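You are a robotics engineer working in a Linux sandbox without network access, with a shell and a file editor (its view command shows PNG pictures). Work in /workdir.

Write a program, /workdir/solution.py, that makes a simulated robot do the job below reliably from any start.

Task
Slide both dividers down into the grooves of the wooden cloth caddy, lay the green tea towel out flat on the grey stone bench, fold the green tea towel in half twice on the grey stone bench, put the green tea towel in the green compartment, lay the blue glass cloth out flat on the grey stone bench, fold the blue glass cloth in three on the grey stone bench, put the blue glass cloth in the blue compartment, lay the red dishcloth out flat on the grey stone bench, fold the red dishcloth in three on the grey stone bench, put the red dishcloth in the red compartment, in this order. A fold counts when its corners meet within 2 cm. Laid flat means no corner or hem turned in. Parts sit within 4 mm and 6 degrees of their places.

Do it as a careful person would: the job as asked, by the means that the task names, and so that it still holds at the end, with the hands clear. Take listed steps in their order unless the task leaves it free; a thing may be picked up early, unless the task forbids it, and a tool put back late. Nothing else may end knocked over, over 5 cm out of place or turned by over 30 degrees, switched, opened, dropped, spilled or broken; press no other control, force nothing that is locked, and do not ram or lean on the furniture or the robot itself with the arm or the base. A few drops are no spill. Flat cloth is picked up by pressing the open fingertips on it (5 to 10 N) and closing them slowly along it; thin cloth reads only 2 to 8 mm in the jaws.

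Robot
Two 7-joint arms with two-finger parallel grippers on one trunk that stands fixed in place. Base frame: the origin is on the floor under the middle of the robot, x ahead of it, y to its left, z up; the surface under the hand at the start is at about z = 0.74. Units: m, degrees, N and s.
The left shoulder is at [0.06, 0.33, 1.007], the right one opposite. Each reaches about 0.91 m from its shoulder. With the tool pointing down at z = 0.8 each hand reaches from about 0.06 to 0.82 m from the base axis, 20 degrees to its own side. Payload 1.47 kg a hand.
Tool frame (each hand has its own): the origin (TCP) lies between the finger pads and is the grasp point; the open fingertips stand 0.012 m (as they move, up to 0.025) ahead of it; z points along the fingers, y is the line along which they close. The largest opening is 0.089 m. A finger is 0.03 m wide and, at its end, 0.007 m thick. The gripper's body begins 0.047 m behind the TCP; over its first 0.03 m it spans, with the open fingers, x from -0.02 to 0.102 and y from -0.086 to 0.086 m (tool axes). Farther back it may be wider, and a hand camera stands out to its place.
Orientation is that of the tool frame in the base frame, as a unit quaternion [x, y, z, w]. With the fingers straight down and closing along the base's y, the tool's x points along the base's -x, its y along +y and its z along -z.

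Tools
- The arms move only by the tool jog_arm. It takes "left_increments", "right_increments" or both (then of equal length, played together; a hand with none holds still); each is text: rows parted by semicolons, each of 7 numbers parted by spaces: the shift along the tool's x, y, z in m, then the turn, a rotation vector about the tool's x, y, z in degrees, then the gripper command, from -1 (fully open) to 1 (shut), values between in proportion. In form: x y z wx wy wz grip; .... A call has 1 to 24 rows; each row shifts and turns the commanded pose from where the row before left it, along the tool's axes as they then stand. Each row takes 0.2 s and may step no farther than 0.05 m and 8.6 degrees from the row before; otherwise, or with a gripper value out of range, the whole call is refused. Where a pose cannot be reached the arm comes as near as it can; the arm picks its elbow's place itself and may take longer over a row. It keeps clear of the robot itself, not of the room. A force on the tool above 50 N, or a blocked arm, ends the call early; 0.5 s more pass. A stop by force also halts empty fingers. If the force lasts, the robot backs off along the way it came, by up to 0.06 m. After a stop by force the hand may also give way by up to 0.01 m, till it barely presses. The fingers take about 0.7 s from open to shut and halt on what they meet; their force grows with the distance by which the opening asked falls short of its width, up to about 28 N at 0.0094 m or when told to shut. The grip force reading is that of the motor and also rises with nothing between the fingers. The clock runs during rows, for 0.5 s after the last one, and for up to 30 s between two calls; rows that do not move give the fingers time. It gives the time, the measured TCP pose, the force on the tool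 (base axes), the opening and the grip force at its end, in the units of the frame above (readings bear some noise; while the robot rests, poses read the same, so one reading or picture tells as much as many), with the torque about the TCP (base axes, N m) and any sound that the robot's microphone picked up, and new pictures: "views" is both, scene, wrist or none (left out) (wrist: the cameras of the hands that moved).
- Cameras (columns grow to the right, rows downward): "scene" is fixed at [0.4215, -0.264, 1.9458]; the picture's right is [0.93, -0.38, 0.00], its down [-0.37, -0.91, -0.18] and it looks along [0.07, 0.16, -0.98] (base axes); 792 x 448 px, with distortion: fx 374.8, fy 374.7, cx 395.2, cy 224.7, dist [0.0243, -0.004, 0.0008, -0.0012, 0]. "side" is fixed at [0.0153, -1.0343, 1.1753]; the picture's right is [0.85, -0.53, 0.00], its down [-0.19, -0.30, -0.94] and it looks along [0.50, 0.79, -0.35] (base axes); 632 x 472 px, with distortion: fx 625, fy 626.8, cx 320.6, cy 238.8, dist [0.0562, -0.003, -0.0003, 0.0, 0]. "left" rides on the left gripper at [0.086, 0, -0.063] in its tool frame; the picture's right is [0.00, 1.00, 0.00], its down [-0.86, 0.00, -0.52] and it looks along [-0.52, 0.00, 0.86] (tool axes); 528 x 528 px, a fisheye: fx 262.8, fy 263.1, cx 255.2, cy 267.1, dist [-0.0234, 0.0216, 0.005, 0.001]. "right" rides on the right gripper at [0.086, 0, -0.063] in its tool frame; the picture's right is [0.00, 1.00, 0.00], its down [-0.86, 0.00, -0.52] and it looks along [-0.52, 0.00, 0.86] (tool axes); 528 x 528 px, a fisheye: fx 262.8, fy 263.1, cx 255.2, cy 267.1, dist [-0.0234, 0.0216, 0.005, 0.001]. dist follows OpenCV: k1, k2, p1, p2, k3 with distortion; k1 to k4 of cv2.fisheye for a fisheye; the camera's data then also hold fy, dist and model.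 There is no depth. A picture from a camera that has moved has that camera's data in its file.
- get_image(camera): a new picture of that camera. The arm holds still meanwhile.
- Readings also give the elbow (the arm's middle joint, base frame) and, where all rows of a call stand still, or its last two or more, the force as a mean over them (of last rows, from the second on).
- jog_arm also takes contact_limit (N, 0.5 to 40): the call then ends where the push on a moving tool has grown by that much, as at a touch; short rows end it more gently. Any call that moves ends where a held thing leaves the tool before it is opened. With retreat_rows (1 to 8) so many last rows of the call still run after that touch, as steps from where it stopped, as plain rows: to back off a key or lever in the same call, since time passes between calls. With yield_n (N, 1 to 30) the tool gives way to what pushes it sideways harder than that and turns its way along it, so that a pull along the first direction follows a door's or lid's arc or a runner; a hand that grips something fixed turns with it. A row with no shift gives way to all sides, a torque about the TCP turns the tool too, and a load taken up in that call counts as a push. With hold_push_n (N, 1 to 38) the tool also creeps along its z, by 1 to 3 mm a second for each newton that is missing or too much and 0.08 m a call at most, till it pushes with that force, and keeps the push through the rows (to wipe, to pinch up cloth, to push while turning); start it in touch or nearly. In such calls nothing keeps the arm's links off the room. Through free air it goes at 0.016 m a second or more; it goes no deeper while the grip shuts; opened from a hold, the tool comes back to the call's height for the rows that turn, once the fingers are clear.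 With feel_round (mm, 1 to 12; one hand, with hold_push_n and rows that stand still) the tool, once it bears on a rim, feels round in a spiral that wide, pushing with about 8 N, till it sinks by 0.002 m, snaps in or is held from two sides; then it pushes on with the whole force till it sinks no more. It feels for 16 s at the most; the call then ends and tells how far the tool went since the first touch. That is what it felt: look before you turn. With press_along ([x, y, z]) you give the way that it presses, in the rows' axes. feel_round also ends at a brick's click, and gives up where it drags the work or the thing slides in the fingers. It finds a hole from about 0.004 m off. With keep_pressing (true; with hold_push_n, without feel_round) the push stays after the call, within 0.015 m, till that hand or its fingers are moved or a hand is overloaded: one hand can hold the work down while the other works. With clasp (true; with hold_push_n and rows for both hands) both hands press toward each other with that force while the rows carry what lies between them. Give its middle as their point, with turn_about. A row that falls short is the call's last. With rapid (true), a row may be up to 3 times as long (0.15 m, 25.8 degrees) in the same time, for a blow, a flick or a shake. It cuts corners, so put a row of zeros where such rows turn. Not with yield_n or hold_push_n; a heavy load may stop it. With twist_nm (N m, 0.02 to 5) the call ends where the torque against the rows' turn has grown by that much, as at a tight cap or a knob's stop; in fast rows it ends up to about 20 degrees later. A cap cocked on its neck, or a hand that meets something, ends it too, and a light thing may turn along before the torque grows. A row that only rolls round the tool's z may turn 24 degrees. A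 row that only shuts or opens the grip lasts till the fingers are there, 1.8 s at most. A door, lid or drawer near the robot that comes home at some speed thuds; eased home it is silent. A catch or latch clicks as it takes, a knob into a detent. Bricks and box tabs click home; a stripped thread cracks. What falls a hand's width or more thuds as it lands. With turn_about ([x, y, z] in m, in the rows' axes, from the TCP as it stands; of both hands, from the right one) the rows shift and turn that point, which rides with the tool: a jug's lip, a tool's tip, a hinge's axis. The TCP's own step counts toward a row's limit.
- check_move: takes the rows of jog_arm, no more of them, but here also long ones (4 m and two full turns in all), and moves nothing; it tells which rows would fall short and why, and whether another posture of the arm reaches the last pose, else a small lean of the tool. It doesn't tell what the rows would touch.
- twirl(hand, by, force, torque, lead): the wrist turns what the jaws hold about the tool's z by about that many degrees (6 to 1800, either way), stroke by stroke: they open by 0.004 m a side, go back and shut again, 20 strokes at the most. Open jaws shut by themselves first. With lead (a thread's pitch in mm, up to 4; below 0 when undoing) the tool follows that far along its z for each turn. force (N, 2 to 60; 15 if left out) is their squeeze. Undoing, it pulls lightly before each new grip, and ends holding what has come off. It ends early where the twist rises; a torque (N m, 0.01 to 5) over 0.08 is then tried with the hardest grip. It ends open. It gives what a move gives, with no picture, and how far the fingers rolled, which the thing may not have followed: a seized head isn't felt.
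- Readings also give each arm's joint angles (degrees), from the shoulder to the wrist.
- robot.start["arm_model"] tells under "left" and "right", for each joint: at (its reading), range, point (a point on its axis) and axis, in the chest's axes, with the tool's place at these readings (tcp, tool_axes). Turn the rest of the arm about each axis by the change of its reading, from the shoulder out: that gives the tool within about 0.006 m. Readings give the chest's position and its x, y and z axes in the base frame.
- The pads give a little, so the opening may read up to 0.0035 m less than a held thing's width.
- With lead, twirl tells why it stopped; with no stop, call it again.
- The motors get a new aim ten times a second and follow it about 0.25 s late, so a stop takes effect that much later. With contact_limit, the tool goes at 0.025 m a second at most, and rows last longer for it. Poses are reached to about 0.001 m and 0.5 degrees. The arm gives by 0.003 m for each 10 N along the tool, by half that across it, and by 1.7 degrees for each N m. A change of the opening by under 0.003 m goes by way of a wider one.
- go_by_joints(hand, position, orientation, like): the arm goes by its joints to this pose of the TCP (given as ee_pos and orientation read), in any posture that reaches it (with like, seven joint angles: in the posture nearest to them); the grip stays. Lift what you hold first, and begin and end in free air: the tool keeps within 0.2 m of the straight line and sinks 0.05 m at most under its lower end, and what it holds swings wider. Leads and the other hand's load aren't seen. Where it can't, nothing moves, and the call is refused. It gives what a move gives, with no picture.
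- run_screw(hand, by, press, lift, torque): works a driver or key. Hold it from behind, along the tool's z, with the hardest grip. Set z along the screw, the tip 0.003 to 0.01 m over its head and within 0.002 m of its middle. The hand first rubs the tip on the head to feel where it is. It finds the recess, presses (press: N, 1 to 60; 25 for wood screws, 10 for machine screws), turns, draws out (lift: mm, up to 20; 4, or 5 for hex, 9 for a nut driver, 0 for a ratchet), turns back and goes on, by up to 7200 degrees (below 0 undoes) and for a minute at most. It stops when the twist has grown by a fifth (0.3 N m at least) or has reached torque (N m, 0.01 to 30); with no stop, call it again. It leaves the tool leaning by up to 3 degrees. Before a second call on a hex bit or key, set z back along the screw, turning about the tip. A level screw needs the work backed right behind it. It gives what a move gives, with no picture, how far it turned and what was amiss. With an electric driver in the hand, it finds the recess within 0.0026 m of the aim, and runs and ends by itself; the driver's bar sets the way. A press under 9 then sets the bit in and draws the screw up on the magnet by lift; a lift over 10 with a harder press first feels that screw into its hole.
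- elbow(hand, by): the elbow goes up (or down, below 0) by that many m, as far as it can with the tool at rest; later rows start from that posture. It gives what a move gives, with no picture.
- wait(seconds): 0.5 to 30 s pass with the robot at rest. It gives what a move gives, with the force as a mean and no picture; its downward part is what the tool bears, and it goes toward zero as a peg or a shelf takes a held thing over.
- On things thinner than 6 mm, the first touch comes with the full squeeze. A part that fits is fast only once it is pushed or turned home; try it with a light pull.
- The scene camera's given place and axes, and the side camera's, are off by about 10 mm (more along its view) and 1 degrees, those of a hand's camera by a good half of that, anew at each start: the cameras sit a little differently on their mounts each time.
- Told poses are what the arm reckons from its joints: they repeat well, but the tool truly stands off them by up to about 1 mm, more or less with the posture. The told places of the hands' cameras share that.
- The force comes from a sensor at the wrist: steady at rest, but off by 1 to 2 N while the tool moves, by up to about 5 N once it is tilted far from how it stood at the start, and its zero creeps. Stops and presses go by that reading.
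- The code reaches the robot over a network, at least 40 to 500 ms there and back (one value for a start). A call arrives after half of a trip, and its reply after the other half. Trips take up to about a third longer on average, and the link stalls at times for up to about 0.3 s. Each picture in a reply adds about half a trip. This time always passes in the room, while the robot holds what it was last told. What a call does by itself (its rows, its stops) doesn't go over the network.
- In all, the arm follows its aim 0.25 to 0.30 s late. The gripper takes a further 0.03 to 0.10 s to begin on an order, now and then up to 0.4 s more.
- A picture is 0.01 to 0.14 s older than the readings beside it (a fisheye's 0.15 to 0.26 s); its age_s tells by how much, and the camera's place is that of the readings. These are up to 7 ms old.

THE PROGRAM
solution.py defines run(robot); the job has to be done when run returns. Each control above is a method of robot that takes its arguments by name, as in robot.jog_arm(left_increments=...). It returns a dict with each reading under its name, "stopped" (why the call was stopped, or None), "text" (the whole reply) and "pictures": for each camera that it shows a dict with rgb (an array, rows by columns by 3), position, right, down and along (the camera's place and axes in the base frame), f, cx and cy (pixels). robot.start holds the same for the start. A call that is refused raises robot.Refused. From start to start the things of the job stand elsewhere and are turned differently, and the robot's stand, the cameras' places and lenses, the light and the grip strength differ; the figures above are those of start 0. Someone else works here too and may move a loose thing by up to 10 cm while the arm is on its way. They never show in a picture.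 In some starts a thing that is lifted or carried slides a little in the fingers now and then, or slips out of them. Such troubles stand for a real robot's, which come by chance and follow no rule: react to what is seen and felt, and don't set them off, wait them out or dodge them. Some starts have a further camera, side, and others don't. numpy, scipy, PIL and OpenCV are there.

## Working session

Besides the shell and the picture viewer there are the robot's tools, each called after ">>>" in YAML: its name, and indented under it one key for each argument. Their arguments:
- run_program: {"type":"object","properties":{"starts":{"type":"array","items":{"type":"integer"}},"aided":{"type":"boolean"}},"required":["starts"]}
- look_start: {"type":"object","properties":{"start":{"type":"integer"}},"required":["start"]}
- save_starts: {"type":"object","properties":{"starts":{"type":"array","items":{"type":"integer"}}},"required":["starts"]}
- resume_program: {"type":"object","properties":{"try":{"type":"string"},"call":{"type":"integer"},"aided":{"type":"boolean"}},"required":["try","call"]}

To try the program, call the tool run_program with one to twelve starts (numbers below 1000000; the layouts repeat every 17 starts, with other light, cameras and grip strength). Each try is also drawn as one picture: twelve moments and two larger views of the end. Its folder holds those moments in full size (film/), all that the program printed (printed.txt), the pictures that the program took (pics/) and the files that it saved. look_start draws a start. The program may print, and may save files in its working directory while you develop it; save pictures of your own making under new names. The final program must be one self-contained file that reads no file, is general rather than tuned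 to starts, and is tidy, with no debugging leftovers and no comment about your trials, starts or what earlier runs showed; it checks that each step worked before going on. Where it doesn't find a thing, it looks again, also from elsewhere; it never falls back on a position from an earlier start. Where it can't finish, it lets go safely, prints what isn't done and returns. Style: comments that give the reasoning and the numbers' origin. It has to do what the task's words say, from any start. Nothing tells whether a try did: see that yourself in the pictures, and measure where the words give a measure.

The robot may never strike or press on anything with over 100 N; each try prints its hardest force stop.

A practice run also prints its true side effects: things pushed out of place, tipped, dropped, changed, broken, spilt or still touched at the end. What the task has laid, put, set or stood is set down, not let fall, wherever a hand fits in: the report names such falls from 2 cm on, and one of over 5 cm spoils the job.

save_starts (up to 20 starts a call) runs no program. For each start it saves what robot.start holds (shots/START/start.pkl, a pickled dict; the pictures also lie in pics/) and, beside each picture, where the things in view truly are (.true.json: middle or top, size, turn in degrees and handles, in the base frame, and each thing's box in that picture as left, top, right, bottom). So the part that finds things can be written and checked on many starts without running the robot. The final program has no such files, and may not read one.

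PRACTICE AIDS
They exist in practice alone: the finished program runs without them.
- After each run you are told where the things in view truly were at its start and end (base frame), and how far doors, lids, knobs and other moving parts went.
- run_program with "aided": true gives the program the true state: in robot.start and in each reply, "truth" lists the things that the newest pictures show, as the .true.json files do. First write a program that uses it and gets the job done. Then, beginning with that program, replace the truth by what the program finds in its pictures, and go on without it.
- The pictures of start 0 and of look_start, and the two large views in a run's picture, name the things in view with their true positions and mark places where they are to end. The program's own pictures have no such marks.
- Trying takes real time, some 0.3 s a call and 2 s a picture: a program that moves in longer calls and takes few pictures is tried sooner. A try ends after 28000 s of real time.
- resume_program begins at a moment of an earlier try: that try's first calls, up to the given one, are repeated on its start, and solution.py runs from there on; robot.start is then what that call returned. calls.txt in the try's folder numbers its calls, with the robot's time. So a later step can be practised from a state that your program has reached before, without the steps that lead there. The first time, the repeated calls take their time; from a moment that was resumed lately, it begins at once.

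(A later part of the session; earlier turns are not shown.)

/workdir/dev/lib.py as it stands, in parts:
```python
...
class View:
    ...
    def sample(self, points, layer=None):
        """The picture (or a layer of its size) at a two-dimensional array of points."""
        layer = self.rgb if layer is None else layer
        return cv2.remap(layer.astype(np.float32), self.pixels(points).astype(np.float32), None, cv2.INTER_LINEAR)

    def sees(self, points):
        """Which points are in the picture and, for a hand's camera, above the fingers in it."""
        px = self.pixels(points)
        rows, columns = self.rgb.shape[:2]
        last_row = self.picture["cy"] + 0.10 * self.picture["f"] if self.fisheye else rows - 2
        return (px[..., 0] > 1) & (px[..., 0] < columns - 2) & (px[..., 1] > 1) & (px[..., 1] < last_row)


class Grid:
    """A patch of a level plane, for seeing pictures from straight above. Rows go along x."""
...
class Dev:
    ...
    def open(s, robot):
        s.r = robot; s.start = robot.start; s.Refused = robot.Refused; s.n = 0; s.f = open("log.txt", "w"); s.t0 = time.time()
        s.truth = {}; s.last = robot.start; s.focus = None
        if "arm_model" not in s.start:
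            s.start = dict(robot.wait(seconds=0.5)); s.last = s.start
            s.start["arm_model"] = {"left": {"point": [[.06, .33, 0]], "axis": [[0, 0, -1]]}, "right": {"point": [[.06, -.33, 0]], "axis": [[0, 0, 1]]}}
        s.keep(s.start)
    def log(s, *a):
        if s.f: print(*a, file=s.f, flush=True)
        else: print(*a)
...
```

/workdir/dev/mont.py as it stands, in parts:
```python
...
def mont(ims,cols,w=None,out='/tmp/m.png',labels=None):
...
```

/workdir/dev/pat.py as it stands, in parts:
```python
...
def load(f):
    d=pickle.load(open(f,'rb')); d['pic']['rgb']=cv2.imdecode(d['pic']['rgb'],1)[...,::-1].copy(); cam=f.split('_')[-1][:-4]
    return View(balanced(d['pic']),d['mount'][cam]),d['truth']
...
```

```bash
cd /workdir/dev; cat src/i_fold.py src/j_job.py devlog.py; cat lay.py | head -20
```

```text
# ---------------------------------------------------------------- folding and stowing

# (part of the way, part of the height) for laying down what hangs. It starts level, to drag the foot out.
LANDING = [(np.sin(a) ** 1.3, np.cos(a) ** 1.3) for a in np.radians(np.linspace(0, 90, 9))]
ONE_HAND_TURN = 8  # turned farther by one hand, a long strip would bend


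class Folder(Cloth):
    """Single layers are folded by their creases, since a hem that is carried over in a pinch stays turned back.
    A pinch from above misses lower layers, so folded cloth is taken by one end, over the bench's edge."""

    def push(self, frame, length, width, goal, turn):
        """Slide the cloth, whose length runs along the frame. A long one needs both hands to turn as a whole."""
        choices = either_hand(Hold(frame.centre, frame.yaw + 90, 0.08, 90 if width > 0.1 else 30))
        if length > 0.3 and abs(turn) > ONE_HAND_TURN:
            choices = [{h: Hold(frame.to_base([way * SIDE[h] * 0.35 * length, 0]), frame.yaw, 0.06, 90) for h in HANDS} for way in (1, -1)]
        self.work.slide(choices, frame.centre, goal, turn)
        self.place = goal
        return self.see()

    def square_up(self, outline, *crease):
        """Slide the cloth till its long side runs across the lane and both hands reach the crease."""
        w = self.work
        for _ in range(3):
            quad, frame = Quad(outline), outline.box()[0]
            turn = wrap(90 - frame.yaw, 90 if self.long == self.short else 180)
            if abs(turn) < 18 and quad.corners[:, 0].min() > w.front + 0.01 and quad.corners[:, 1].min() > w.lane_right() + 0.01:
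                poses = self.crease_poses(quad, *crease)
                if poses:
                    DEV.result(self, "before", quad=quad)  #DEV
                    return poses
            outline = self.push(frame, self.long, self.short, self.work_place(self.long), turn)
        raise Trouble("the hands have no room on the crease")

    def crease_poses(self, quad, part, gap):
        """How both hands pinch the line that lies this part of the way from the near side to the far."""
        near_right, far_right, far_left, near_left = quad.corners
        ends = {"right": near_right + part * (far_right - near_right), "left": near_left + part * (far_left - near_left)}
        along = unit(ends["left"] - ends["right"])
        for inset in (0.018, 0.03):
            plan = self.work.pair_plan({h: Hold(ends[h] - SIDE[h] * inset * along, bearing(along), gap, 0) for h in HANDS})
            if plan:
                DEV.log("CREASE", inset, {h[0]: (round(p.yaw), round(norm(p.lean))) for h, p in plan[1].items()})  #DEV
                return plan[1], across(along)
        return None

    def lay_off(self, hands, forward):
        """Let go so that what stands between the fingers topples forward."""
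        w = self.work
        w.move({h: w.pose(h).but(gap=0.02).shifted(UP * 0.006) for h in hands})
        w.set_gap({h: 0.02 for h in hands})
        w.carry(*({h: w.pose(h).shifted(at(0.03 * forward, up)) for h in hands} for up in (0.012, 0.08)), speed=0.12)

    def halve(self, outline):
        """Lift the cloth by its long middle line, and trail it down with the halves hanging together."""
        w = self.work
        poses, forward = self.square_up(outline, 0.5, 0.04)
        w.pinch(poses)
        now = {h: w.pose(h) for h in HANDS}
        hang = (self.short - max(w.gathered[h] for h in HANDS)) / 2 + 0.005
        end = (now["left"].tip[0] + now["right"].tip[0]) / 2 - 0.46
        start = end - hang - DEV.pick("drag", (0.05, 0.08))

        def both(ahead, height):
            return {h: aloft(p.tip[:2] + ahead * forward, height, p.yaw, p.lean) for h, p in now.items()}

        w.carry(both(0.3 * start, hang + 0.02), both(start, hang + 0.03), speed=0.12)
        w.check_hold(HANDS)
        DEV.hanging(self, forward)  #DEV
        w.carry(*(both(start + (end - start) * ahead, 0.008 + (hang + 0.004) * up) for ahead, up in LANDING), speed=0.1)
        self.place = (now["left"].tip[:2] + now["right"].tip[:2]) / 2 + (end - hang / 2) * forward
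        self.lay_off(HANDS, forward)
        return self.check_fold(self.long, self.short / 2)

    def take_end(self, outline, length, width):
        """Push a folded cloth over the bench's edge and grip that end. Gives the middle of its far end."""
        w = self.work
        y = max(w.lane_right() + width / 2 + 0.025, 0.02)
        for _ in range(3):
            frame = outline.box()[0]
            if abs(frame.yaw) < (ONE_HAND_TURN if length > 0.3 else 15) and abs(frame.centre[1] - y) < 0.05:
                break
            outline = self.push(frame, length, width, np.array([max(w.front + length / 2 + 0.02, 0.44), y + 0.02]), -frame.yaw)
            keep = DEV.picks; DEV.result(self, "slid", outline); DEV.picks = keep  #DEV
        frame, size = outline.box()
        # It stops early, since a white hem does not show in the outline, and an end that has drooped stays so.
        goal = np.array([w.front - OVERHANG + 0.008 + size[0] / 2, y])
        w.slide([{"left": Hold(frame.to_base([0.15 - size[0] / 2, 0]), frame.yaw, min(0.08, width - 0.03), 15)}], frame.centre, goal, -frame.yaw, stay=True)
        DEV.folder = self  #DEV
        w.scoop(y, self.colour)
        w.back_off(["left"])
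        w.travel({"left": w.aside("left", [0, -0.1])})
        w.check_hold(["right"])
        return np.array([w.front - OVERHANG + length + 0.004, y])

    def halve_again(self, outline):
        """Carry one end of the strip over onto the other. Up and down at 45 degrees, the part that is
        in the air always hangs plumb, and does not pull at the part that lies."""
        w = self.work
        far = self.take_end(outline, self.long, self.short / 2)
        start = w.pose("right").tip[:2]
        end = far - [BITE + 0.002, 0]
        top = 0.5 * norm(end - start)
        way = ((0.2, 0.4, 15), (0.42, 0.85, 0), (0.58, 0.85, 0), (0.8, 0.45, -15), (0.95, 0.15, -30), (1, 0.0, -30))
        w.carry(*({"right": aloft(start + part * (end - start), 0.015 + height * top, 270, (lean, 0))} for part, height, lean in way), speed=0.1)
        w.check_hold(["right"])
        DEV.track(self)  #DEV
        DEV.snap("right", "flip")  #DEV
        self.lay_off(["right"], unit(end - start))
        self.place = (start + 3 * far) / 4
        return self.check_fold(self.long / 2, self.short / 2)

    def fold_in_three(self, outline):
        """Lift the line one third in from the far hem and carry it over the near hem: a zigzag of three layers."""
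        w = self.work
        gap = DEV.pick("zgap", (0.034, 0.045))
        poses, forward = self.square_up(outline, 2 / 3, gap)
        w.pinch(poses, {h: forward for h in HANDS})
        now = {h: w.pose(h) for h in HANDS}
        way = 2 / 3 * self.long - 0.75 * gap + 0.006
        top = DEV.pick("top", (0.045, 0.057, 0.07))
        w.carry(*({h: aloft(p.tip[:2] + way * (1 - np.cos(np.pi * k)) / 2 * forward, 0.003 + 0.009 * k + top * np.sin(np.pi * k), p.yaw, p.lean)
                   for h, p in now.items()} for k in np.linspace(0.1, 1, 10)), speed=0.1)
        self.place = self.place + self.long / 3 * forward
        self.lay_off(HANDS, forward)
        return self.check_fold(self.long, self.short / 3)

    def check_fold(self, length, width):
        """Layers that do not meet make the packet larger than one of them."""
        outline = self.see()
        excess = outline.box()[1] - [length, width]
        DEV.result(self, f"fold{length*1000:.0f}x{width*1000:.0f}", outline, extra=("excess", mm(excess), "fill", round(outline.area / length / width, 2)))  #DEV
        if np.abs(excess).max() > 0.03:
            raise Trouble("the fold came out crooked")
        return outline

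    def fold(self, outline):
        return self.halve_again(self.halve(outline)) if self.colour == "green" else self.fold_in_three(outline)

    def stow(self, outline):
        """Let the packet hang by one end, and trail it down along its compartment."""
        w = self.work
        length, width = (self.long / 2, self.short / 2) if self.colour == "green" else (self.long, self.short / 3)
        self.in_compartment()
        self.take_end(outline, length, width)
        hang = length - BITE
        tip = w.pose("right").tip[:2]
        w.carry(*({"right": aloft(tip + [ahead * hang, 0], up * (hang + 0.08), 270, (lean, 0))}
                  for ahead, up, lean in ((0.08, 0.2, 30), (0.3, 0.5, 10), (0.7, 0.75, 0), (0.8, 1, 0))), speed=0.12)
        w.check_hold(["right"])
        DEV.track(self)  #DEV
        goal = w.caddy.to_base([0, COMPARTMENTS[self.colour][0]])
        inward = w.caddy.u * -np.sign(w.caddy.u @ [0.5, 1])
        yaw = 225 + wrap(bearing(inward) + 90 - 225, 180)

        def along(ahead, height, lean=0.0):
            return {"right": aloft(goal + ahead * inward, height, yaw, -lean * inward)}

        start, end = -0.128, hang - length / 2 - 0.014
        w.carry(along(start, hang + 0.08), speed=0.15)
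        DEV.track(self)  #DEV
        w.carry(*(along(start + (end - start) * ahead, 0.028 + (hang - 0.012) * up, 33 * ahead) for ahead, up in LANDING), speed=0.1)
        w.check_hold(["right"])
        DEV.snap("right", "laid"); DEV.track(self)  #DEV
        w.slip_out(inward)
        lines = self.in_compartment()
        DEV.stowed(self, lines)  #DEV
        # The outermost white line may lie one stripe, 30 mm, in from each edge.
        excess = np.ptp(np.percentile(lines, [1, 99], axis=0), axis=0) - [length, width] if len(lines) > 300 else -np.ones(2)
        if excess.min() < -0.05 or excess.max() > 0.025:
            raise Trouble("it does not lie folded in its compartment")
# ---------------------------------------------------------------- the job

def clear_lane(work, cloth, waiting):
    """See to it that this cloth, and no other, lies in the lane. A neighbour may cling to one that is carried."""
    for _ in range(10):
        views = work.lane_views()
        present = [c for c in (cloth, *waiting) if any(c.shows_in_lane(view) for view in views)]
        if present == [cloth]:
            return
        if present:
            present[-1].park()
        else:
            cloth.fetch()
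    raise Trouble("the cloths do not come apart")


def put_away(work, cloth, waiting):
    clear_lane(work, cloth, waiting)
    cloth.stow(cloth.fold(cloth.lay_flat()))


def withdraw(work):
    """Set down what is held and lift both hands clear."""
    for step in (work.put_down, lambda: work.set_gap({h: 0.04 for h in HANDS}), *(lambda h=h: work.rise(h, 0.9) for h in HANDS)):
        try:
            step()
        except (Trouble, work.robot.Refused):
            pass


def attempt(work, step):
    """Do a step over until its own checks pass. Gives the last trouble if they never do."""
    for _ in range(10):
        try:
            return step()
        except (Trouble, work.robot.Refused) as trouble:
            DEV.log("TROUBLE", trouble)  #DEV
            last = trouble
            withdraw(work)
    return last


def run(robot):
    work = Hands(robot)
    DEV.work = work  #DEV
    cloths = [Folder(work, colour, parking) for colour, parking in (("green", -0.8), ("blue", -0.8), ("red", -1.0))]
    steps = {"finding the caddy": work.survey, "setting the dividers": lambda: Dividers(work).set_both()}
    for i, cloth in enumerate(cloths):
        steps[f"folding and stowing the {cloth.colour} cloth"] = lambda i=i: put_away(work, cloths[i], cloths[i + 1:])
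    for i, step in enumerate(steps.values()):
        DEV.log("STATE step", list(steps)[i], f"t{time.time() - DEV.t0:.0f}")  #DEV
        trouble = attempt(work, step)
        if trouble:
            print(f"Not done: {', '.join(list(steps)[i:])} ({trouble}).")
            break
    else:
        print("Done.")
    withdraw(work)

# ======== development logger (never in the final build)
import time, pickle, traceback
np.set_printoptions(precision=4, suppress=True, linewidth=200)
def mm(a): return np.round(np.array(a)*1000).astype(int).tolist()
class Dev:
    work = None
    def __init__(s): s.f = None
    def open(s, robot):
        s.r = robot; s.start = robot.start; s.Refused = robot.Refused; s.n = 0; s.f = open("log.txt", "w"); s.t0 = time.time()
        s.truth = {}; s.last = robot.start; s.focus = None
        if "arm_model" not in s.start:
            s.start = dict(robot.wait(seconds=0.5)); s.last = s.start
            s.start["arm_model"] = {"left": {"point": [[.06, .33, 0]], "axis": [[0, 0, -1]]}, "right": {"point": [[.06, -.33, 0]], "axis": [[0, 0, 1]]}}
        s.keep(s.start)
    def log(s, *a):
        if s.f: print(*a, file=s.f, flush=True)
        else: print(*a)
    def img(s, name, rgb):
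        if s.f: cv2.imwrite(f"d{s.n:04d}_{name}.jpg", np.ascontiguousarray(np.clip(rgb, 0, 255).astype(np.uint8)[..., ::-1]))
    def keep(s, out):
        seen = {}
        for t in out.get("truth") or []: seen.setdefault(t["name"], []).append(t)
        s.truth.update(seen); s.seen = seen
        for cam, p in (out.get("pictures") or {}).items():
            s.pics[cam] = p
            q = dict(p); q["rgb"] = cv2.imencode(".jpg", p["rgb"][..., ::-1], [cv2.IMWRITE_JPEG_QUALITY, 97, cv2.IMWRITE_JPEG_SAMPLING_FACTOR, cv2.IMWRITE_JPEG_SAMPLING_FACTOR_444])[1]
            pickle.dump({"pic": q, "read": {k: v for k, v in s.last.items() if k not in ("pictures", "text", "truth")}, "truth": seen, "mount": s.work and s.work.mount}, open(f"p{s.n:04d}_{cam}.pkl", "wb"))
    def cloth(s, colour):
        return [t for k, v in s.truth.items() for t in v if k.startswith(colour) and "own_corners" in t][0]
    pics = {}; picks = {}; rng = np.random.default_rng(); limit = 1e9
    def pick(s, name, options):
        s.picks[name] = v = options[s.rng.integers(len(options))]; return v
    def corners(s, c): return np.array(s.cloth(c.colour)["own_corners"]) if s.truth else np.zeros((4, 3))
    def draw(s, o, name="", marks=(), text=""):
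        im = np.ascontiguousarray(np.clip(o.rgb * 1.25, 0, 255).astype(np.uint8)); P = lambda p: tuple(int(np.clip(v, -999, 999)) for v in ((np.array(p)[:2] - o.grid.low) / o.grid.cell)[::-1])
        if s.arrow: cv2.arrowedLine(im, P(s.arrow[0]), P(s.arrow[1]), (255, 160, 0), 1); s.arrow = None
        for c in marks: cv2.circle(im, P(c), 2, (255, 255, 0), -1)
        for c in s.corners(o): cv2.circle(im, P(c), 3, (0, 255, 255), 1)
        cv2.putText(im, text, (2, im.shape[0] - 4), 0, 0.6, (0, 0, 0), 2); s.img(o.colour[0] + name, im)
    arrow = None
    def state(s, c, o, p):
        T = s.cloth(c.colour) if s.truth else {"lies_open": None}
        s.log("STATE", s.n, c.colour, f"t{time.time()-s.t0:.0f} fill {p.fill:.2f} true", T["lies_open"], *(("short", mm(p.short), "blunt", mm(p.blunt), "FLAT" * bool(p.flat)) if p.opened else ()))
        s.draw(o, "", p.corners, f"{p.fill:.2f}" + (f" s{p.short.max()*1000:.0f} b{p.blunt.max()*1000:.0f}" if p.opened else ""))
        if time.time() - s.t0 > s.limit + 500 * p.flat: raise TimeoutError
    def miss(s, c, name):
        C = s.corners(c); d = lambda a, b: round(1000 * norm(C[a] - C[b]))
        if c.colour == "green": return [d(0, 1), d(3, 2), d(0, 3), d(1, 2), d(0, 2), d(1, 3)]
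        if d(0, 1) + d(2, 3) > d(0, 3) + d(1, 2): C = C[[0, 3, 2, 1]]
        a = unit((C[2] + C[3] - C[0] - C[1])[:2]); b = across(a) * np.sign(across(a) @ (C[1] - C[0])[:2] + 1e-9)
        return mm([(C[1] - C[0])[:2] @ b, (C[2] - C[3])[:2] @ b, (C[1] - C[0])[:2] @ a, (C[2] - C[3])[:2] @ a])
    def result(s, c, name, o=None, quad=None, extra=()):
        q = quad or Quad(o); C = s.corners(c)
        s.log("RESULT", s.n, name, s.miss(c, name), "z", mm(C[:, 2] - .741), "len", mm(q.lengths), *extra, s.picks or "", "C", mm(C[:, :2] - q.corners.mean(axis=0))); s.picks = {}
        if o: s.draw(o, "_" + name, q.corners)
    def hanging(s, c, d):
        if not s.truth: return
        w = c.work; s.get_image(camera="scene"); C = s.corners(c) - (w.pose("right").tip + w.pose("left").tip) / 2
        s.log("HANG", mm(np.column_stack([C[:, :2] @ d, C[:, :2] @ across(d), C[:, 2]])), [w.pose(h).lean.round().tolist() for h in HANDS])
    fumbles = []
    def fumble(s, w, goal):
        if s.fumbles and s.fumbles.pop(0):
            part = s.rng.uniform(0.15, 0.95); s.log("BOARD dropped at", round(part, 2)); w.go("right", w.pose("right").toward(goal, part), speed=0.15)
            w.go("right", w.pose("right").toward(goal, 0.1).but(gap=0.03), goal.but(gap=0.03).shifted(UP * 0.02), speed=0.15); raise Trouble("test drop")
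    snaps = True
    def snap(s, hand, name):
        if s.snaps: s.img(name, s.work.picture(hand)["rgb"] * 1.25)
    def track(s, c):
        if not s.truth or not s.snaps: return
        s.get_image(camera="scene"); p = c.work.pose("right"); s.log("TRACK", mm(p.tip - [0, 0, .74]), p.lean.round(), round(p.yaw), mm(s.corners(c) - [0, 0, .74]))
    def pinched(s, w, hands, layers, attempt):
        s.log("LAYERS", layers, "try", attempt, mm(max(w.gathered[h] for h in hands)), s.picks.get("hump"), {h[0]: (round(w.gap(h) * 1000, 1), round(norm(w.pose(h).lean))) for h in hands})
    def stowed(s, c, white):
        w = c.work; v0 = COMPARTMENTS[c.colour][0]; v = View(balanced(s.pics["right"]), w.mount["right"])
        s.log("WHITE", len(white), len(white) and mm(np.percentile(white - [0, v0], [1, 99], axis=0)))
        g = Grid([-0.17, v0 - 0.1], [0.17, v0 + 0.1], 0.75, 0.001); im = np.ascontiguousarray(np.clip(1.25 * v.sample(at(w.caddy.to_base(g.xy), 0.752)), 0, 255).astype(np.uint8)); C = s.corners(c)
        for p in w.caddy.to_own(C): cv2.circle(im, tuple(int(np.clip(x, -999, 999)) for x in ((p - g.low) / g.cell)[::-1]), 3, (0, 255, 255), 1)
        s.img(c.colour[0] + "_stowed", im.transpose(1, 0, 2)); s.log("RESULT", s.n, "stowed", s.miss(c, ""), "z", mm(C[:, 2] - .746), s.picks, "C", mm(w.caddy.to_own(C) - [0, v0]), s.truth and s.cloth(c.colour)["top_z"]); s.picks = {}
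    def __getattr__(s, name):
        f = getattr(s.r, name)
        def call(**kw):
            t = time.time(); out = f(**kw); s.n += 1
            if "left_ee_pos" in out: s.last = out
            s.keep(out); L = s.last
            k = {a: (b.count(";") + 1 if a.endswith("increments") else b) for a, b in kw.items()}
            s.log(f"#{s.n} {name} {k} real {time.time()-t:.0f}/{time.time()-s.t0:.0f} sim {L['time_s']}" + (f" STOP {out['stopped']}" if out.get("stopped") else ""))
            for h in HANDS:
                if name != "check_move" and (h + "_increments" in kw or kw.get("hand") == h):
                    s.log("     ", h[0], L[h+"_ee_pos"], "F", L[h+"_contact_force"], "T", L[h+"_wrist_torque"], "gap", L[h+"_finger_gap"], L[h+"_finger_force"], "elb", np.round(L[h+"_elbow"], 2), np.round(L[h+"_joint angles"]).astype(int))
            for line in out["text"].split("\n"):
                if not line.startswith(("left_", "right_", "time_s", "chest", "taken", "stopped", "stops so")) and "joints allow" not in line: s.log("      !", line)
            if out.get("pictures") and s.focus:
                for k, v in s.seen.items():
                    if k.startswith(s.focus) and "own_corners" in v[0]: s.log("      TRUE", v[0]["own_corners"], "open", v[0]["lies_open"], "top", v[0]["top_z"], {a: b for a, b in v[0].items() if a not in ("name", "own_corners", "lies_open", "top_z", "corners")})
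            return out
        return call
DEV = Dev()
def run(robot):
    DEV.open(robot)
    try: main(DEV)
    except TimeoutError: pass
    except Exception:
        DEV.log(traceback.format_exc()); print(traceback.format_exc()[-200:])
LAY=[[0.546, -0.203, -163.0], [0.595, -0.265, 76.0], [0.461, -0.295, 90.0], [0.539, -0.272, -99.0], [0.514, -0.204, -96.0], [0.522, -0.198, 106.0], [0.544, -0.365, -95.0], [0.525, -0.223, 73.0], [0.544, -0.26, -95.0], [0.573, -0.252, 100.0], [0.528, -0.267, -91.0], [0.618, -0.291, -90.0], [0.474, -0.321, -97.0], [0.588, -0.175, -94.0], [0.495, -0.319, -84.0], [0.64, -0.311, -82.0], [0.418, -0.272, -179.0]]
def layout(w): return int(np.argmin([w.caddy.apart(Frame(*l)) for l in LAY]))
```

```bash
cd /workdir/dev; for s in 86 89 90 87; do echo "== $s"; grep -E "spot board|BOARD|TROUBLE" ../runs/033_start$s/log.txt | cut -c1-170 | head -14; done; ls ../runs/033_start86 | grep -E "^d" | head -20; cat pat.py; cat mont.py
```

```text
== 86
BOARD dropped at 0.71
TROUBLE test drop
spot board [ 0.632 -0.356] 50.0 0.48
spot board [ 0.6734 -0.4566] 86.0 0.03
spot board [ 0.6374 -0.3576] 64.0 0.48
TROUBLE no divider was found
spot board [ 0.647 -0.359] 54.0 0.41
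spot board [ 0.605  -0.3671] 54.0 0.89
spot board [ 0.662  -0.3521] 60.0 0.15
TROUBLE no divider was found
spot board [ 0.62  -0.356] 56.0 0.34
spot board [ 0.6719 -0.4628] 88.0 0.03
spot board [ 0.6449 -0.3728] 58.0 0.51
TROUBLE no divider was found
== 89
BOARD dropped at 0.33
TROUBLE test drop
spot board [ 0.477 -0.398] 126.0 1.0
spot board [ 0.335  -0.3269] 42.0 0.06
spot board [ 0.458  -0.4139] 132.0 0.1
spot board [ 0.477 -0.407] 128.0 0.94
spot board [ 0.4733 -0.514 ] 172.0 0.04
spot board [ 0.3113 -0.349 ] 44.0 0.07
TROUBLE no divider was found
spot board [ 0.468 -0.401] 126.0 1.0
spot board [ 0.303  -0.3551] 44.0 0.05
spot board [ 0.372  -0.3971] 84.0 0.06
TROUBLE no divider was found
spot board [ 0.468 -0.401] 132.0 1.0
== 90
BOARD dropped at 0.33
TROUBLE test drop
spot board [ 0.558 -0.419] 158.0 0.08
spot board [ 0.564 -0.41 ] 158.0 1.0
spot board [ 0.5565 -0.4248] 152.0 0.49
spot board [ 0.5595 -0.5148] 160.0 0.06
TROUBLE no divider was found
spot board [ 0.555 -0.389] 154.0 0.11
spot board [ 0.561 -0.413] 158.0 1.0
spot board [ 0.5622 -0.4039] 156.0 0.55
spot board [ 0.5172 -0.4909] 156.0 0.07
TROUBLE no divider was found
spot board [ 0.609 -0.542] 74.0 0.11
spot board [ 0.561 -0.413] 160.0 1.0
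== 87
BOARD dropped at 0.19
TROUBLE test drop
spot board [ 0.495 -0.497] 28.0 1.0
spot board [ 0.5056 -0.509 ] 26.0 1.0
spot board [ 0.4966 -0.503 ] 20.0 1.0
BOARD [ 0.4983 -0.5062  0.7754] [-0.8957 -0.4215 -0.1414] [[0.496, -0.507, 0.773], [0.53, -0.593, 0.766]]
BOARD gap 0.0 -0.05
TROUBLE it has slipped out of the fingers
spot board [ 0.513 -0.521] 20.0 1.0
spot board [ 0.501  -0.5049] 22.0 1.0
spot board [ 0.501  -0.5139] 14.0 1.0
BOARD [ 0.4998 -0.5111  0.7735] [-0.9192 -0.3726 -0.1276] [[0.498, -0.512, 0.771], [0.53, -0.593, 0.766]]
BOARD gap 0.0 -0.05
TROUBLE it has slipped out of the fingers
d0066_board.jpg
d0070_board.jpg
d0079_board.jpg
d0083_board.jpg
d0092_board.jpg
d0096_board.jpg
from lib import *
import glob
def load(f):
    d=pickle.load(open(f,'rb')); d['pic']['rgb']=cv2.imdecode(d['pic']['rgb'],1)[...,::-1].copy(); cam=f.split('_')[-1][:-4]
    return View(balanced(d['pic']),d['mount'][cam]),d['truth']
def true(T,col): return [t for k,v in T.items() for t in v if k.startswith(col) and 'own_corners' in t][0]
if __name__=='__main__':
    ims=[]
    for f,col in (('026_start62/p0197','red'),('026_start71/p0171','red'),('026_start69/p0145','blue'),('026_start63/p0150','green'),('013_start60/p0114','green')):
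        v,T=load(f'../runs/{f}_left.pkl'); C=np.array(true(T,col)['own_corners']); L=[norm(C[i]-C[(i+1)%4]) for i in range(4)]; print(col,mm(L))
        a,b=(np.arange(-10,n+10,0.5)/n for n in (round(500*(L[0]+L[2])),round(500*(L[1]+L[3])))); a,b=a[:,None,None],b[None,:,None]
        P=C[0]*(1-a)*(1-b)+C[1]*a*(1-b)+C[2]*a*b+C[3]*(1-a)*b; P[...,2]=.742
        ims.append(np.clip(v.sample(P)*1.2,0,255).astype(np.uint8)[...,::-1].copy())
    H=max(i.shape[0] for i in ims); ims=[np.pad(i,((0,H-i.shape[0]),(0,0),(0,0))) for i in ims]; A,B=np.hstack(ims[:3]),np.hstack(ims[3:]); W=max(A.shape[1],B.shape[1])
    cv2.imwrite('/tmp/m.png',np.vstack([np.pad(x,((0,0),(0,W-x.shape[1]),(0,0))) for x in (A,B)]))
import sys,cv2,numpy as np
def mont(ims,cols,w=None,out='/tmp/m.png',labels=None):
    ims=[cv2.imread(i) if isinstance(i,str) else i for i in ims]
    w=w or max(i.shape[1] for i in ims)
    ims=[cv2.resize(i,(w,int(i.shape[0]*w/i.shape[1])),interpolation=cv2.INTER_AREA if w<i.shape[1] else cv2.INTER_CUBIC) for i in ims]
    if labels:
        for i,l in zip(ims,labels): cv2.putText(i,l,(3,14),0,0.45,(0,255,255),1)
    rows=[]
    for r in range(0,len(ims),cols):
        rr=ims[r:r+cols]; h=max(i.shape[0] for i in rr)
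        row=np.zeros((h,w*cols,3),np.uint8)
        for k,i in enumerate(rr): row[:i.shape[0],k*w:(k+1)*w]=i
        rows.append(row)
    cv2.imwrite(out,np.vstack(rows))
if __name__=='__main__':
    mont(sys.argv[3:],int(sys.argv[1]),int(sys.argv[2]),labels=[a.split('/')[-1] for a in sys.argv[3:]])
```

```bash
cd /workdir/dev; ls ../runs/033_start89 | grep -E "^p0" | sed -n 10,30p | tr '\n' ' '; echo; ls ../runs/033_start89 | grep -E "^d0" | tr '\n' ' '; echo;  ls ../runs/033_start90 | grep -E "^d0" | tr '\n' ' '; ls ../runs/033_start86 | grep -E "^p0" | sed -n 10,30p | tr '\n' ' '
```

```text
p0013_right.pkl p0016_left.pkl p0018_left.pkl p0021_right.pkl p0023_right.pkl p0026_right.pkl p0028_right.pkl p0030_right.pkl p0038_right.pkl p0040_right.pkl p0042_right.pkl p0045_right.pkl p0047_right.pkl p0049_right.pkl p0051_right.pkl p0057_right.pkl p0069_right.pkl p0071_right.pkl p0073_right.pkl p0076_right.pkl p0078_right.pkl 
d0045_board.jpg d0049_board.jpg d0076_board.jpg d0080_board.jpg d0089_board.jpg d0093_board.jpg d0102_board.jpg d0106_board.jpg 
d0066_board.jpg d0069_board.jpg d0073_board.jpg d0082_board.jpg d0085_board.jpg d0089_board.jpg d0098_board.jpg d0101_board.jpg d0105_board.jpg p0013_right.pkl p0016_left.pkl p0018_left.pkl p0021_right.pkl p0023_right.pkl p0026_right.pkl p0028_right.pkl p0030_right.pkl p0036_right.pkl p0047_right.pkl p0049_right.pkl p0051_right.pkl p0059_right.pkl p0061_right.pkl p0063_right.pkl p0066_right.pkl p0068_right.pkl p0070_right.pkl p0072_right.pkl p0074_right.pkl p0076_right.pkl 
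```

```bash
cd /workdir/dev; cat > t.py <<'E'
from pat import *
from mont import mont
fs=['033_start89/p0045','033_start89/p0047','033_start89/p0049','033_start86/p0066','033_start86/p0068','033_start86/p0070','033_start90/p0066','033_start90/p0071','033_start90/p0073']
ims=[]
for f in fs:
    v,T=load(f'../runs/{f}_right.pkl'); im=np.clip(v.rgb,0,255).astype(np.uint8)[:330,:,::-1].copy(); ims.append(im)
    print(f,[{k:t[k] for k in t if k not in('name','box')} for t in T.get('caddy divider',[])][:2] if f.endswith(('45','66')) else '')
mont(ims,3,500,labels=fs)
E
python3 t.py
```

```text
033_start89/p0045 [{'centre': [0.485, -0.409, 0.778], 'size': [0.289, 0.005, 0.045], 'yaw': -51.0, 'tilt': 80, 'foot_top_z': [0.744, 0.811]}, {'centre': [0.432, -0.529, 0.766], 'size': [0.289, 0.005, 0.045], 'yaw': -17.0, 'tilt': 0, 'foot_top_z': [0.744, 0.789]}]
033_start89/p0047 
033_start89/p0049 
033_start86/p0066 [{'centre': [0.566, -0.256, 0.767], 'size': [0.289, 0.005, 0.045], 'yaw': 76.0, 'tilt': 0, 'foot_top_z': [0.745, 0.79]}, {'centre': [0.634, -0.355, 0.778], 'size': [0.289, 0.005, 0.045], 'yaw': 56.0, 'tilt': 94, 'foot_top_z': [0.745, 0.811]}]
033_start86/p0068 
033_start86/p0070 
033_start90/p0066 [{'centre': [0.494, -0.206, 0.767], 'size': [0.289, 0.005, 0.045], 'yaw': -74.0, 'tilt': 0, 'foot_top_z': [0.745, 0.79]}, {'centre': [0.568, -0.412, 0.774], 'size': [0.289, 0.005, 0.045], 'yaw': -27.0, 'tilt': 79, 'foot_top_z': [0.74, 0.808]}]
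033_start90/p0071 
033_start90/p0073 
```

View /tmp/m.png

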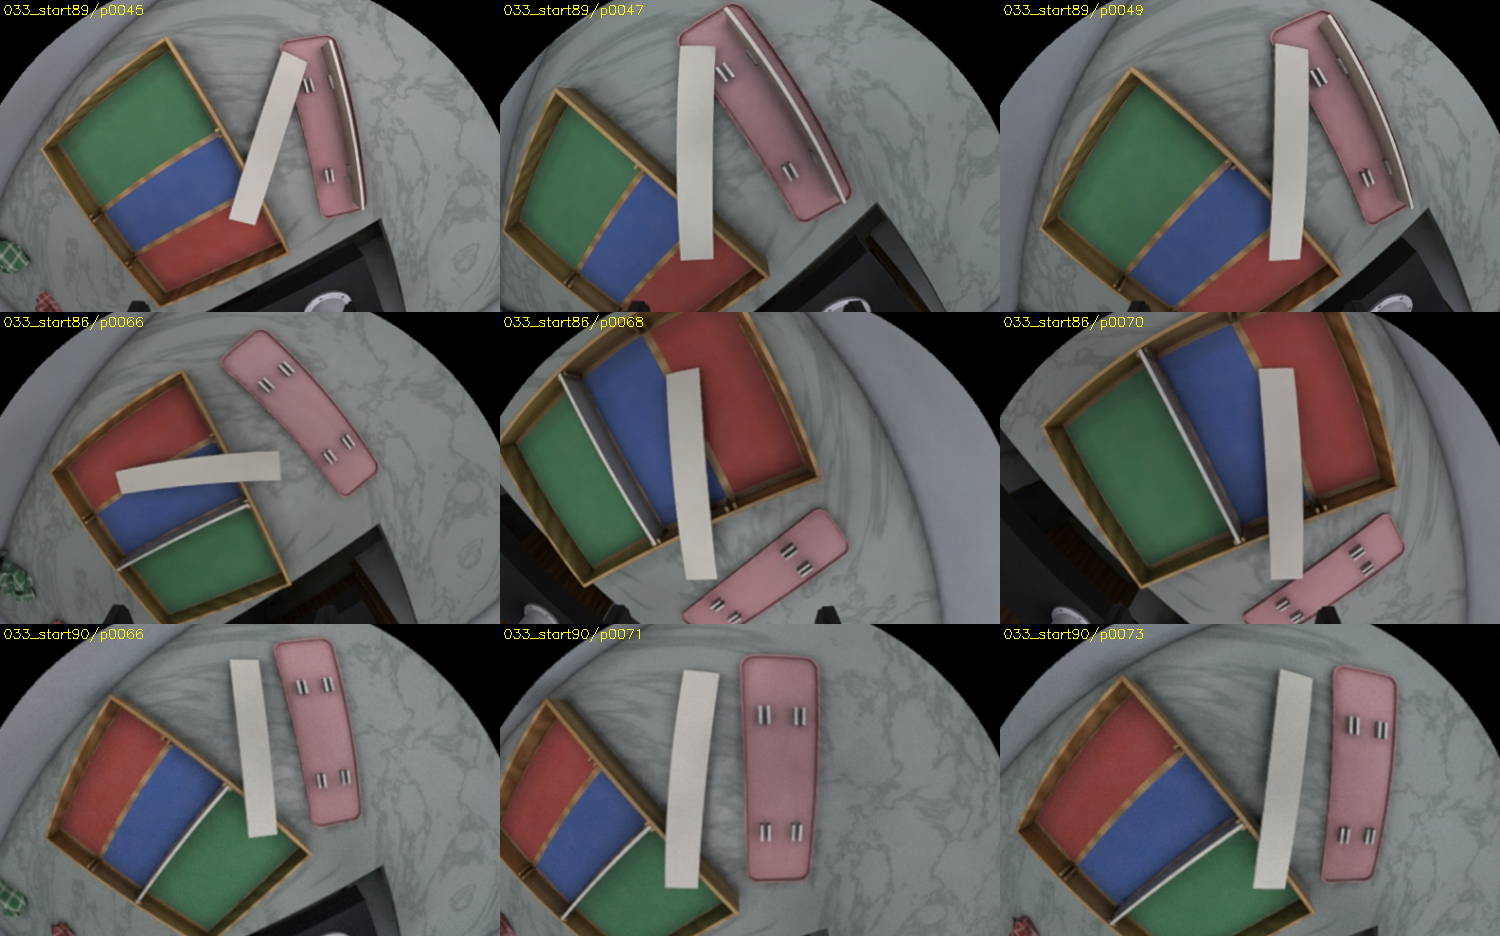

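```bash
cd /workdir/dev; cat > t.py <<'E'
from pat import *
import itertools
rows=[]
for f in sorted(glob.glob('../runs/033_start*/p*_right.pkl')):
    v,T=load(f)
    for t in T.get('caddy divider',[]):
        if t['tilt']>60 and v.sees(np.array([t['centre']]))[0] and t['centre'][2]<.81:
            c=v.sample(np.array([[t['centre']]]))[0,0]; rows.append(c)
rows=np.array(rows); print(len(rows))
print(np.percentile(rows.min(1),[0,5,25,50,95])); print(np.percentile(rows[:,0]/rows[:,1],[0,5,25,50,95]));print(np.percentile(rows[:,0]/rows[:,2],[0,5,25,50,95]))
# bench
for f in sorted(glob.glob('../runs/033_start*/p004[5-9]_right.pkl'))[::2]:
    v,T=load(f); g=Grid((0.36,-0.95),(0.78,-0.0),.74,.004); c=v.sample(g.points)[v.sees(g.points)]; c=c[c.min(1)>.8*c.max(1)]
    print(f[-26:],np.percentile(c.min(1),[50,90,95,99]).round(), np.percentile(c[:,0]/c[:,2],[5,50,95]).round(3))
E
python3 t.py
```

```text
Traceback (most recent call last):
  File "/workdir/dev/t.py", line 5, in <module>
    v,T=load(f)
        ~~~~^^^
  File "/workdir/dev/pat.py", line 5, in load
    return View(balanced(d['pic']),d['mount'][cam]),d['truth']
                                   ~~~~~~~~~~^^^^^
TypeError: 'NoneType' object is not subscriptable
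```

```bash
cd /workdir/dev; sed -i 's#033_start\*/p\*_right#033_start*/p0[01][3-9]*_right#' t.py; python3 t.py
```

```text
77
[138.3908 147.684  157.5171 166.7801 184.4707]
[0.9759 0.9981 1.0221 1.0374 1.0584]
[1.0161 1.0359 1.0532 1.065  1.0851]
33_start85/p0045_right.pkl [126. 158. 172. 190.] [0.977 0.99  1.136]
33_start85/p0049_right.pkl [127. 143. 153. 168.] [0.983 0.999 1.143]
33_start86/p0049_right.pkl [120. 128. 129. 157.] [0.975 0.986 1.047]
33_start87/p0047_right.pkl [120. 140. 173. 181.] [0.984 0.985 1.082]
33_start88/p0047_right.pkl [118. 138. 146. 184.] [0.951 0.98  1.153]
33_start89/p0045_right.pkl [136. 177. 184. 189.] [0.967 0.982 1.101]
33_start89/p0049_right.pkl [122. 169. 176. 181.] [0.948 0.965 1.17 ]
33_start90/p0049_right.pkl [119. 132. 136. 162.] [0.963 0.98  1.079]
33_start91/p0048_right.pkl [117. 136. 158. 200.] [0.97  0.992 1.214]
```

```bash
cd /workdir/dev; grep -n -A14 "^BOARD \[" ../runs/033_start87/log.txt | cut -c1-200 | head -20; cat > t.py <<'E'
from pat import *
from mont import mont
import re
fs=[]
for s in (87,88,92):
    L=open(f'../runs/033_start{s}/log.txt').read().split('\n'); i=[k for k,l in enumerate(L) if l.startswith('BOARD [')][0]
    n=[int(l.split()[0][1:]) for l in L[:i] if 'get_image' in l][-2:]
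    fs+=[f'033_start{s}/p{k:04d}' for k in n]
ims=[]
for f in fs:
    v,T=load(f'../runs/{f}_right.pkl'); im=np.clip(v.rgb,0,255).astype(np.uint8)[:330,:,::-1].copy(); ims.append(im)
    print(f,[{k:t[k] for k in t if k not in('name','box','size')} for t in T.get('caddy divider',[])][:2])
mont(ims,2,500,labels=fs)
E
python3 t.py
```

```text
107:BOARD [ 0.4983 -0.5062  0.7754] [-0.8957 -0.4215 -0.1414] [[0.496, -0.507, 0.773], [0.53, -0.593, 0.766]]
108-#50 jog_arm {'right_increments': 4} real 1/101 sim 96.1
109-      r [0.54, -0.4868, 0.8574] F [0.4, 0.5, 0.7] T [-0.08, 0.06, -0.02] gap 0.0681 0.1 elb [ 0.16 -0.37  1.28] [-17  12  -3 124  10  40 -53]
110-#51 jog_arm {'right_increments': 2, 'contact_limit': 4} real 2/104 sim 99.3 STOP stopped in row 2 (right hand): the force on the tool changed by as much as was asked; the commanded pose now lies o
111-      r [0.5399, -0.4872, 0.8079] F [-0.5, 0.3, 1.0] T [0.02, 0.01, 0.01] gap 0.0684 0.2 elb [ 0.19 -0.37  1.27] [-17  17  -2 126  12  32 -54]
112-#52 jog_arm {'right_increments': 1} real 1/105 sim 100.4
113-      r [0.54, -0.4872, 0.8119] F [-0.1, 0.1, 0.2] T [-0.02, -0.01, -0.02] gap 0.0681 0.1 elb [ 0.19 -0.37  1.27] [-17  17  -2 126  12  32 -54]
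114-#53 jog_arm {'right_increments': 1} real 1/106 sim 102.1
115-      r [0.5402, -0.4871, 0.8119] F [0.1, 0.1, 0.1] T [-0.02, 0.02, -0.01] gap 0.0 16.8 elb [ 0.19 -0.37  1.27] [-17  17  -2 126  12  32 -54]
116-#54 jog_arm {'right_increments': 9} real 2/108 sim 104.7
117-      r [0.5393, -0.4865, 0.942] F [0.1, 0.3, 0.1] T [-0.04, 0.01, -0.02] gap 0.0 16.7 elb [ 0.13 -0.35  1.3 ] [-17   4  -4 118   7  52 -49]
118-BOARD gap 0.0 -0.05
119-TROUBLE it has slipped out of the fingers
120-#55 jog_arm {'right_increments': 9} real 2/110 sim 107.4
121-      r [0.4901, -0.336, 0.9998] F [-0.1, -0.1, -0.1] T [0.01, -0.02, 0.0] gap 0.0889 0.2 elb [ 0.07 -0.33  1.3 ] [ -6  -9   5 121   1  67 -92]
--
151:BOARD [ 0.4998 -0.5111  0.7735] [-0.9192 -0.3726 -0.1276] [[0.498, -0.512, 0.771], [0.53, -0.593, 0.766]]
152-#68 jog_arm {'right_increments': 5} real 2/131 sim 128.7
153-      r [0.5422, -0.4944, 0.8539] F [0.0, 0.1, 0.1] T [-0.03, 0.0, -0.01] gap 0.0676 0.0 elb [ 0.17 -0.37  1.28] [-19  13  -1 123   8  40 -48]
154-#69 jog_arm {'right_increments': 2, 'contact_limit': 4} real 3/134 sim 132.1 STOP stopped in row 2 (right hand): the force on the tool changed by as much as was asked; the commanded pose now lies 
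033_start87/p0047 [{'centre': [0.496, -0.507, 0.773], 'yaw': 25.0, 'tilt': 74, 'foot_top_z': [0.744, 0.802]}, {'centre': [0.53, -0.593, 0.766], 'yaw': 13.0, 'tilt': 0, 'foot_top_z': [0.744, 0.789]}]
033_start87/p0049 [{'centre': [0.496, -0.507, 0.773], 'yaw': 25.0, 'tilt': 74, 'foot_top_z': [0.744, 0.802]}, {'centre': [0.53, -0.593, 0.766], 'yaw': 13.0, 'tilt': 0, 'foot_top_z': [0.744, 0.789]}]
033_start88/p0068 [{'centre': [0.57, -0.278, 0.767], 'yaw': 81.0, 'tilt': 0, 'foot_top_z': [0.745, 0.79]}, {'centre': [0.497, -0.494, 0.75], 'yaw': 8.0, 'tilt': 97, 'foot_top_z': [0.74, 0.759]}]
033_start88/p0070 [{'centre': [0.57, -0.278, 0.767], 'yaw': 81.0, 'tilt': 0, 'foot_top_z': [0.745, 0.79]}, {'centre': [0.497, -0.494, 0.75], 'yaw': 8.0, 'tilt': 97, 'foot_top_z': [0.74, 0.759]}]
033_start92/p0070 [{'centre': [0.497, -0.216, 0.767], 'yaw': 73.0, 'tilt': 0, 'foot_top_z': [0.745, 0.79]}, {'centre': [0.52, -0.344, 0.784], 'yaw': 40.0, 'tilt': 98, 'foot_top_z': [0.745, 0.823]}]
033_start92/p0072 [{'centre': [0.497, -0.216, 0.767], 'yaw': 73.0, 'tilt': 0, 'foot_top_z': [0.745, 0.79]}, {'centre': [0.52, -0.344, 0.784], 'yaw': 40.0, 'tilt': 98, 'foot_top_z': [0.745, 0.823]}]
```

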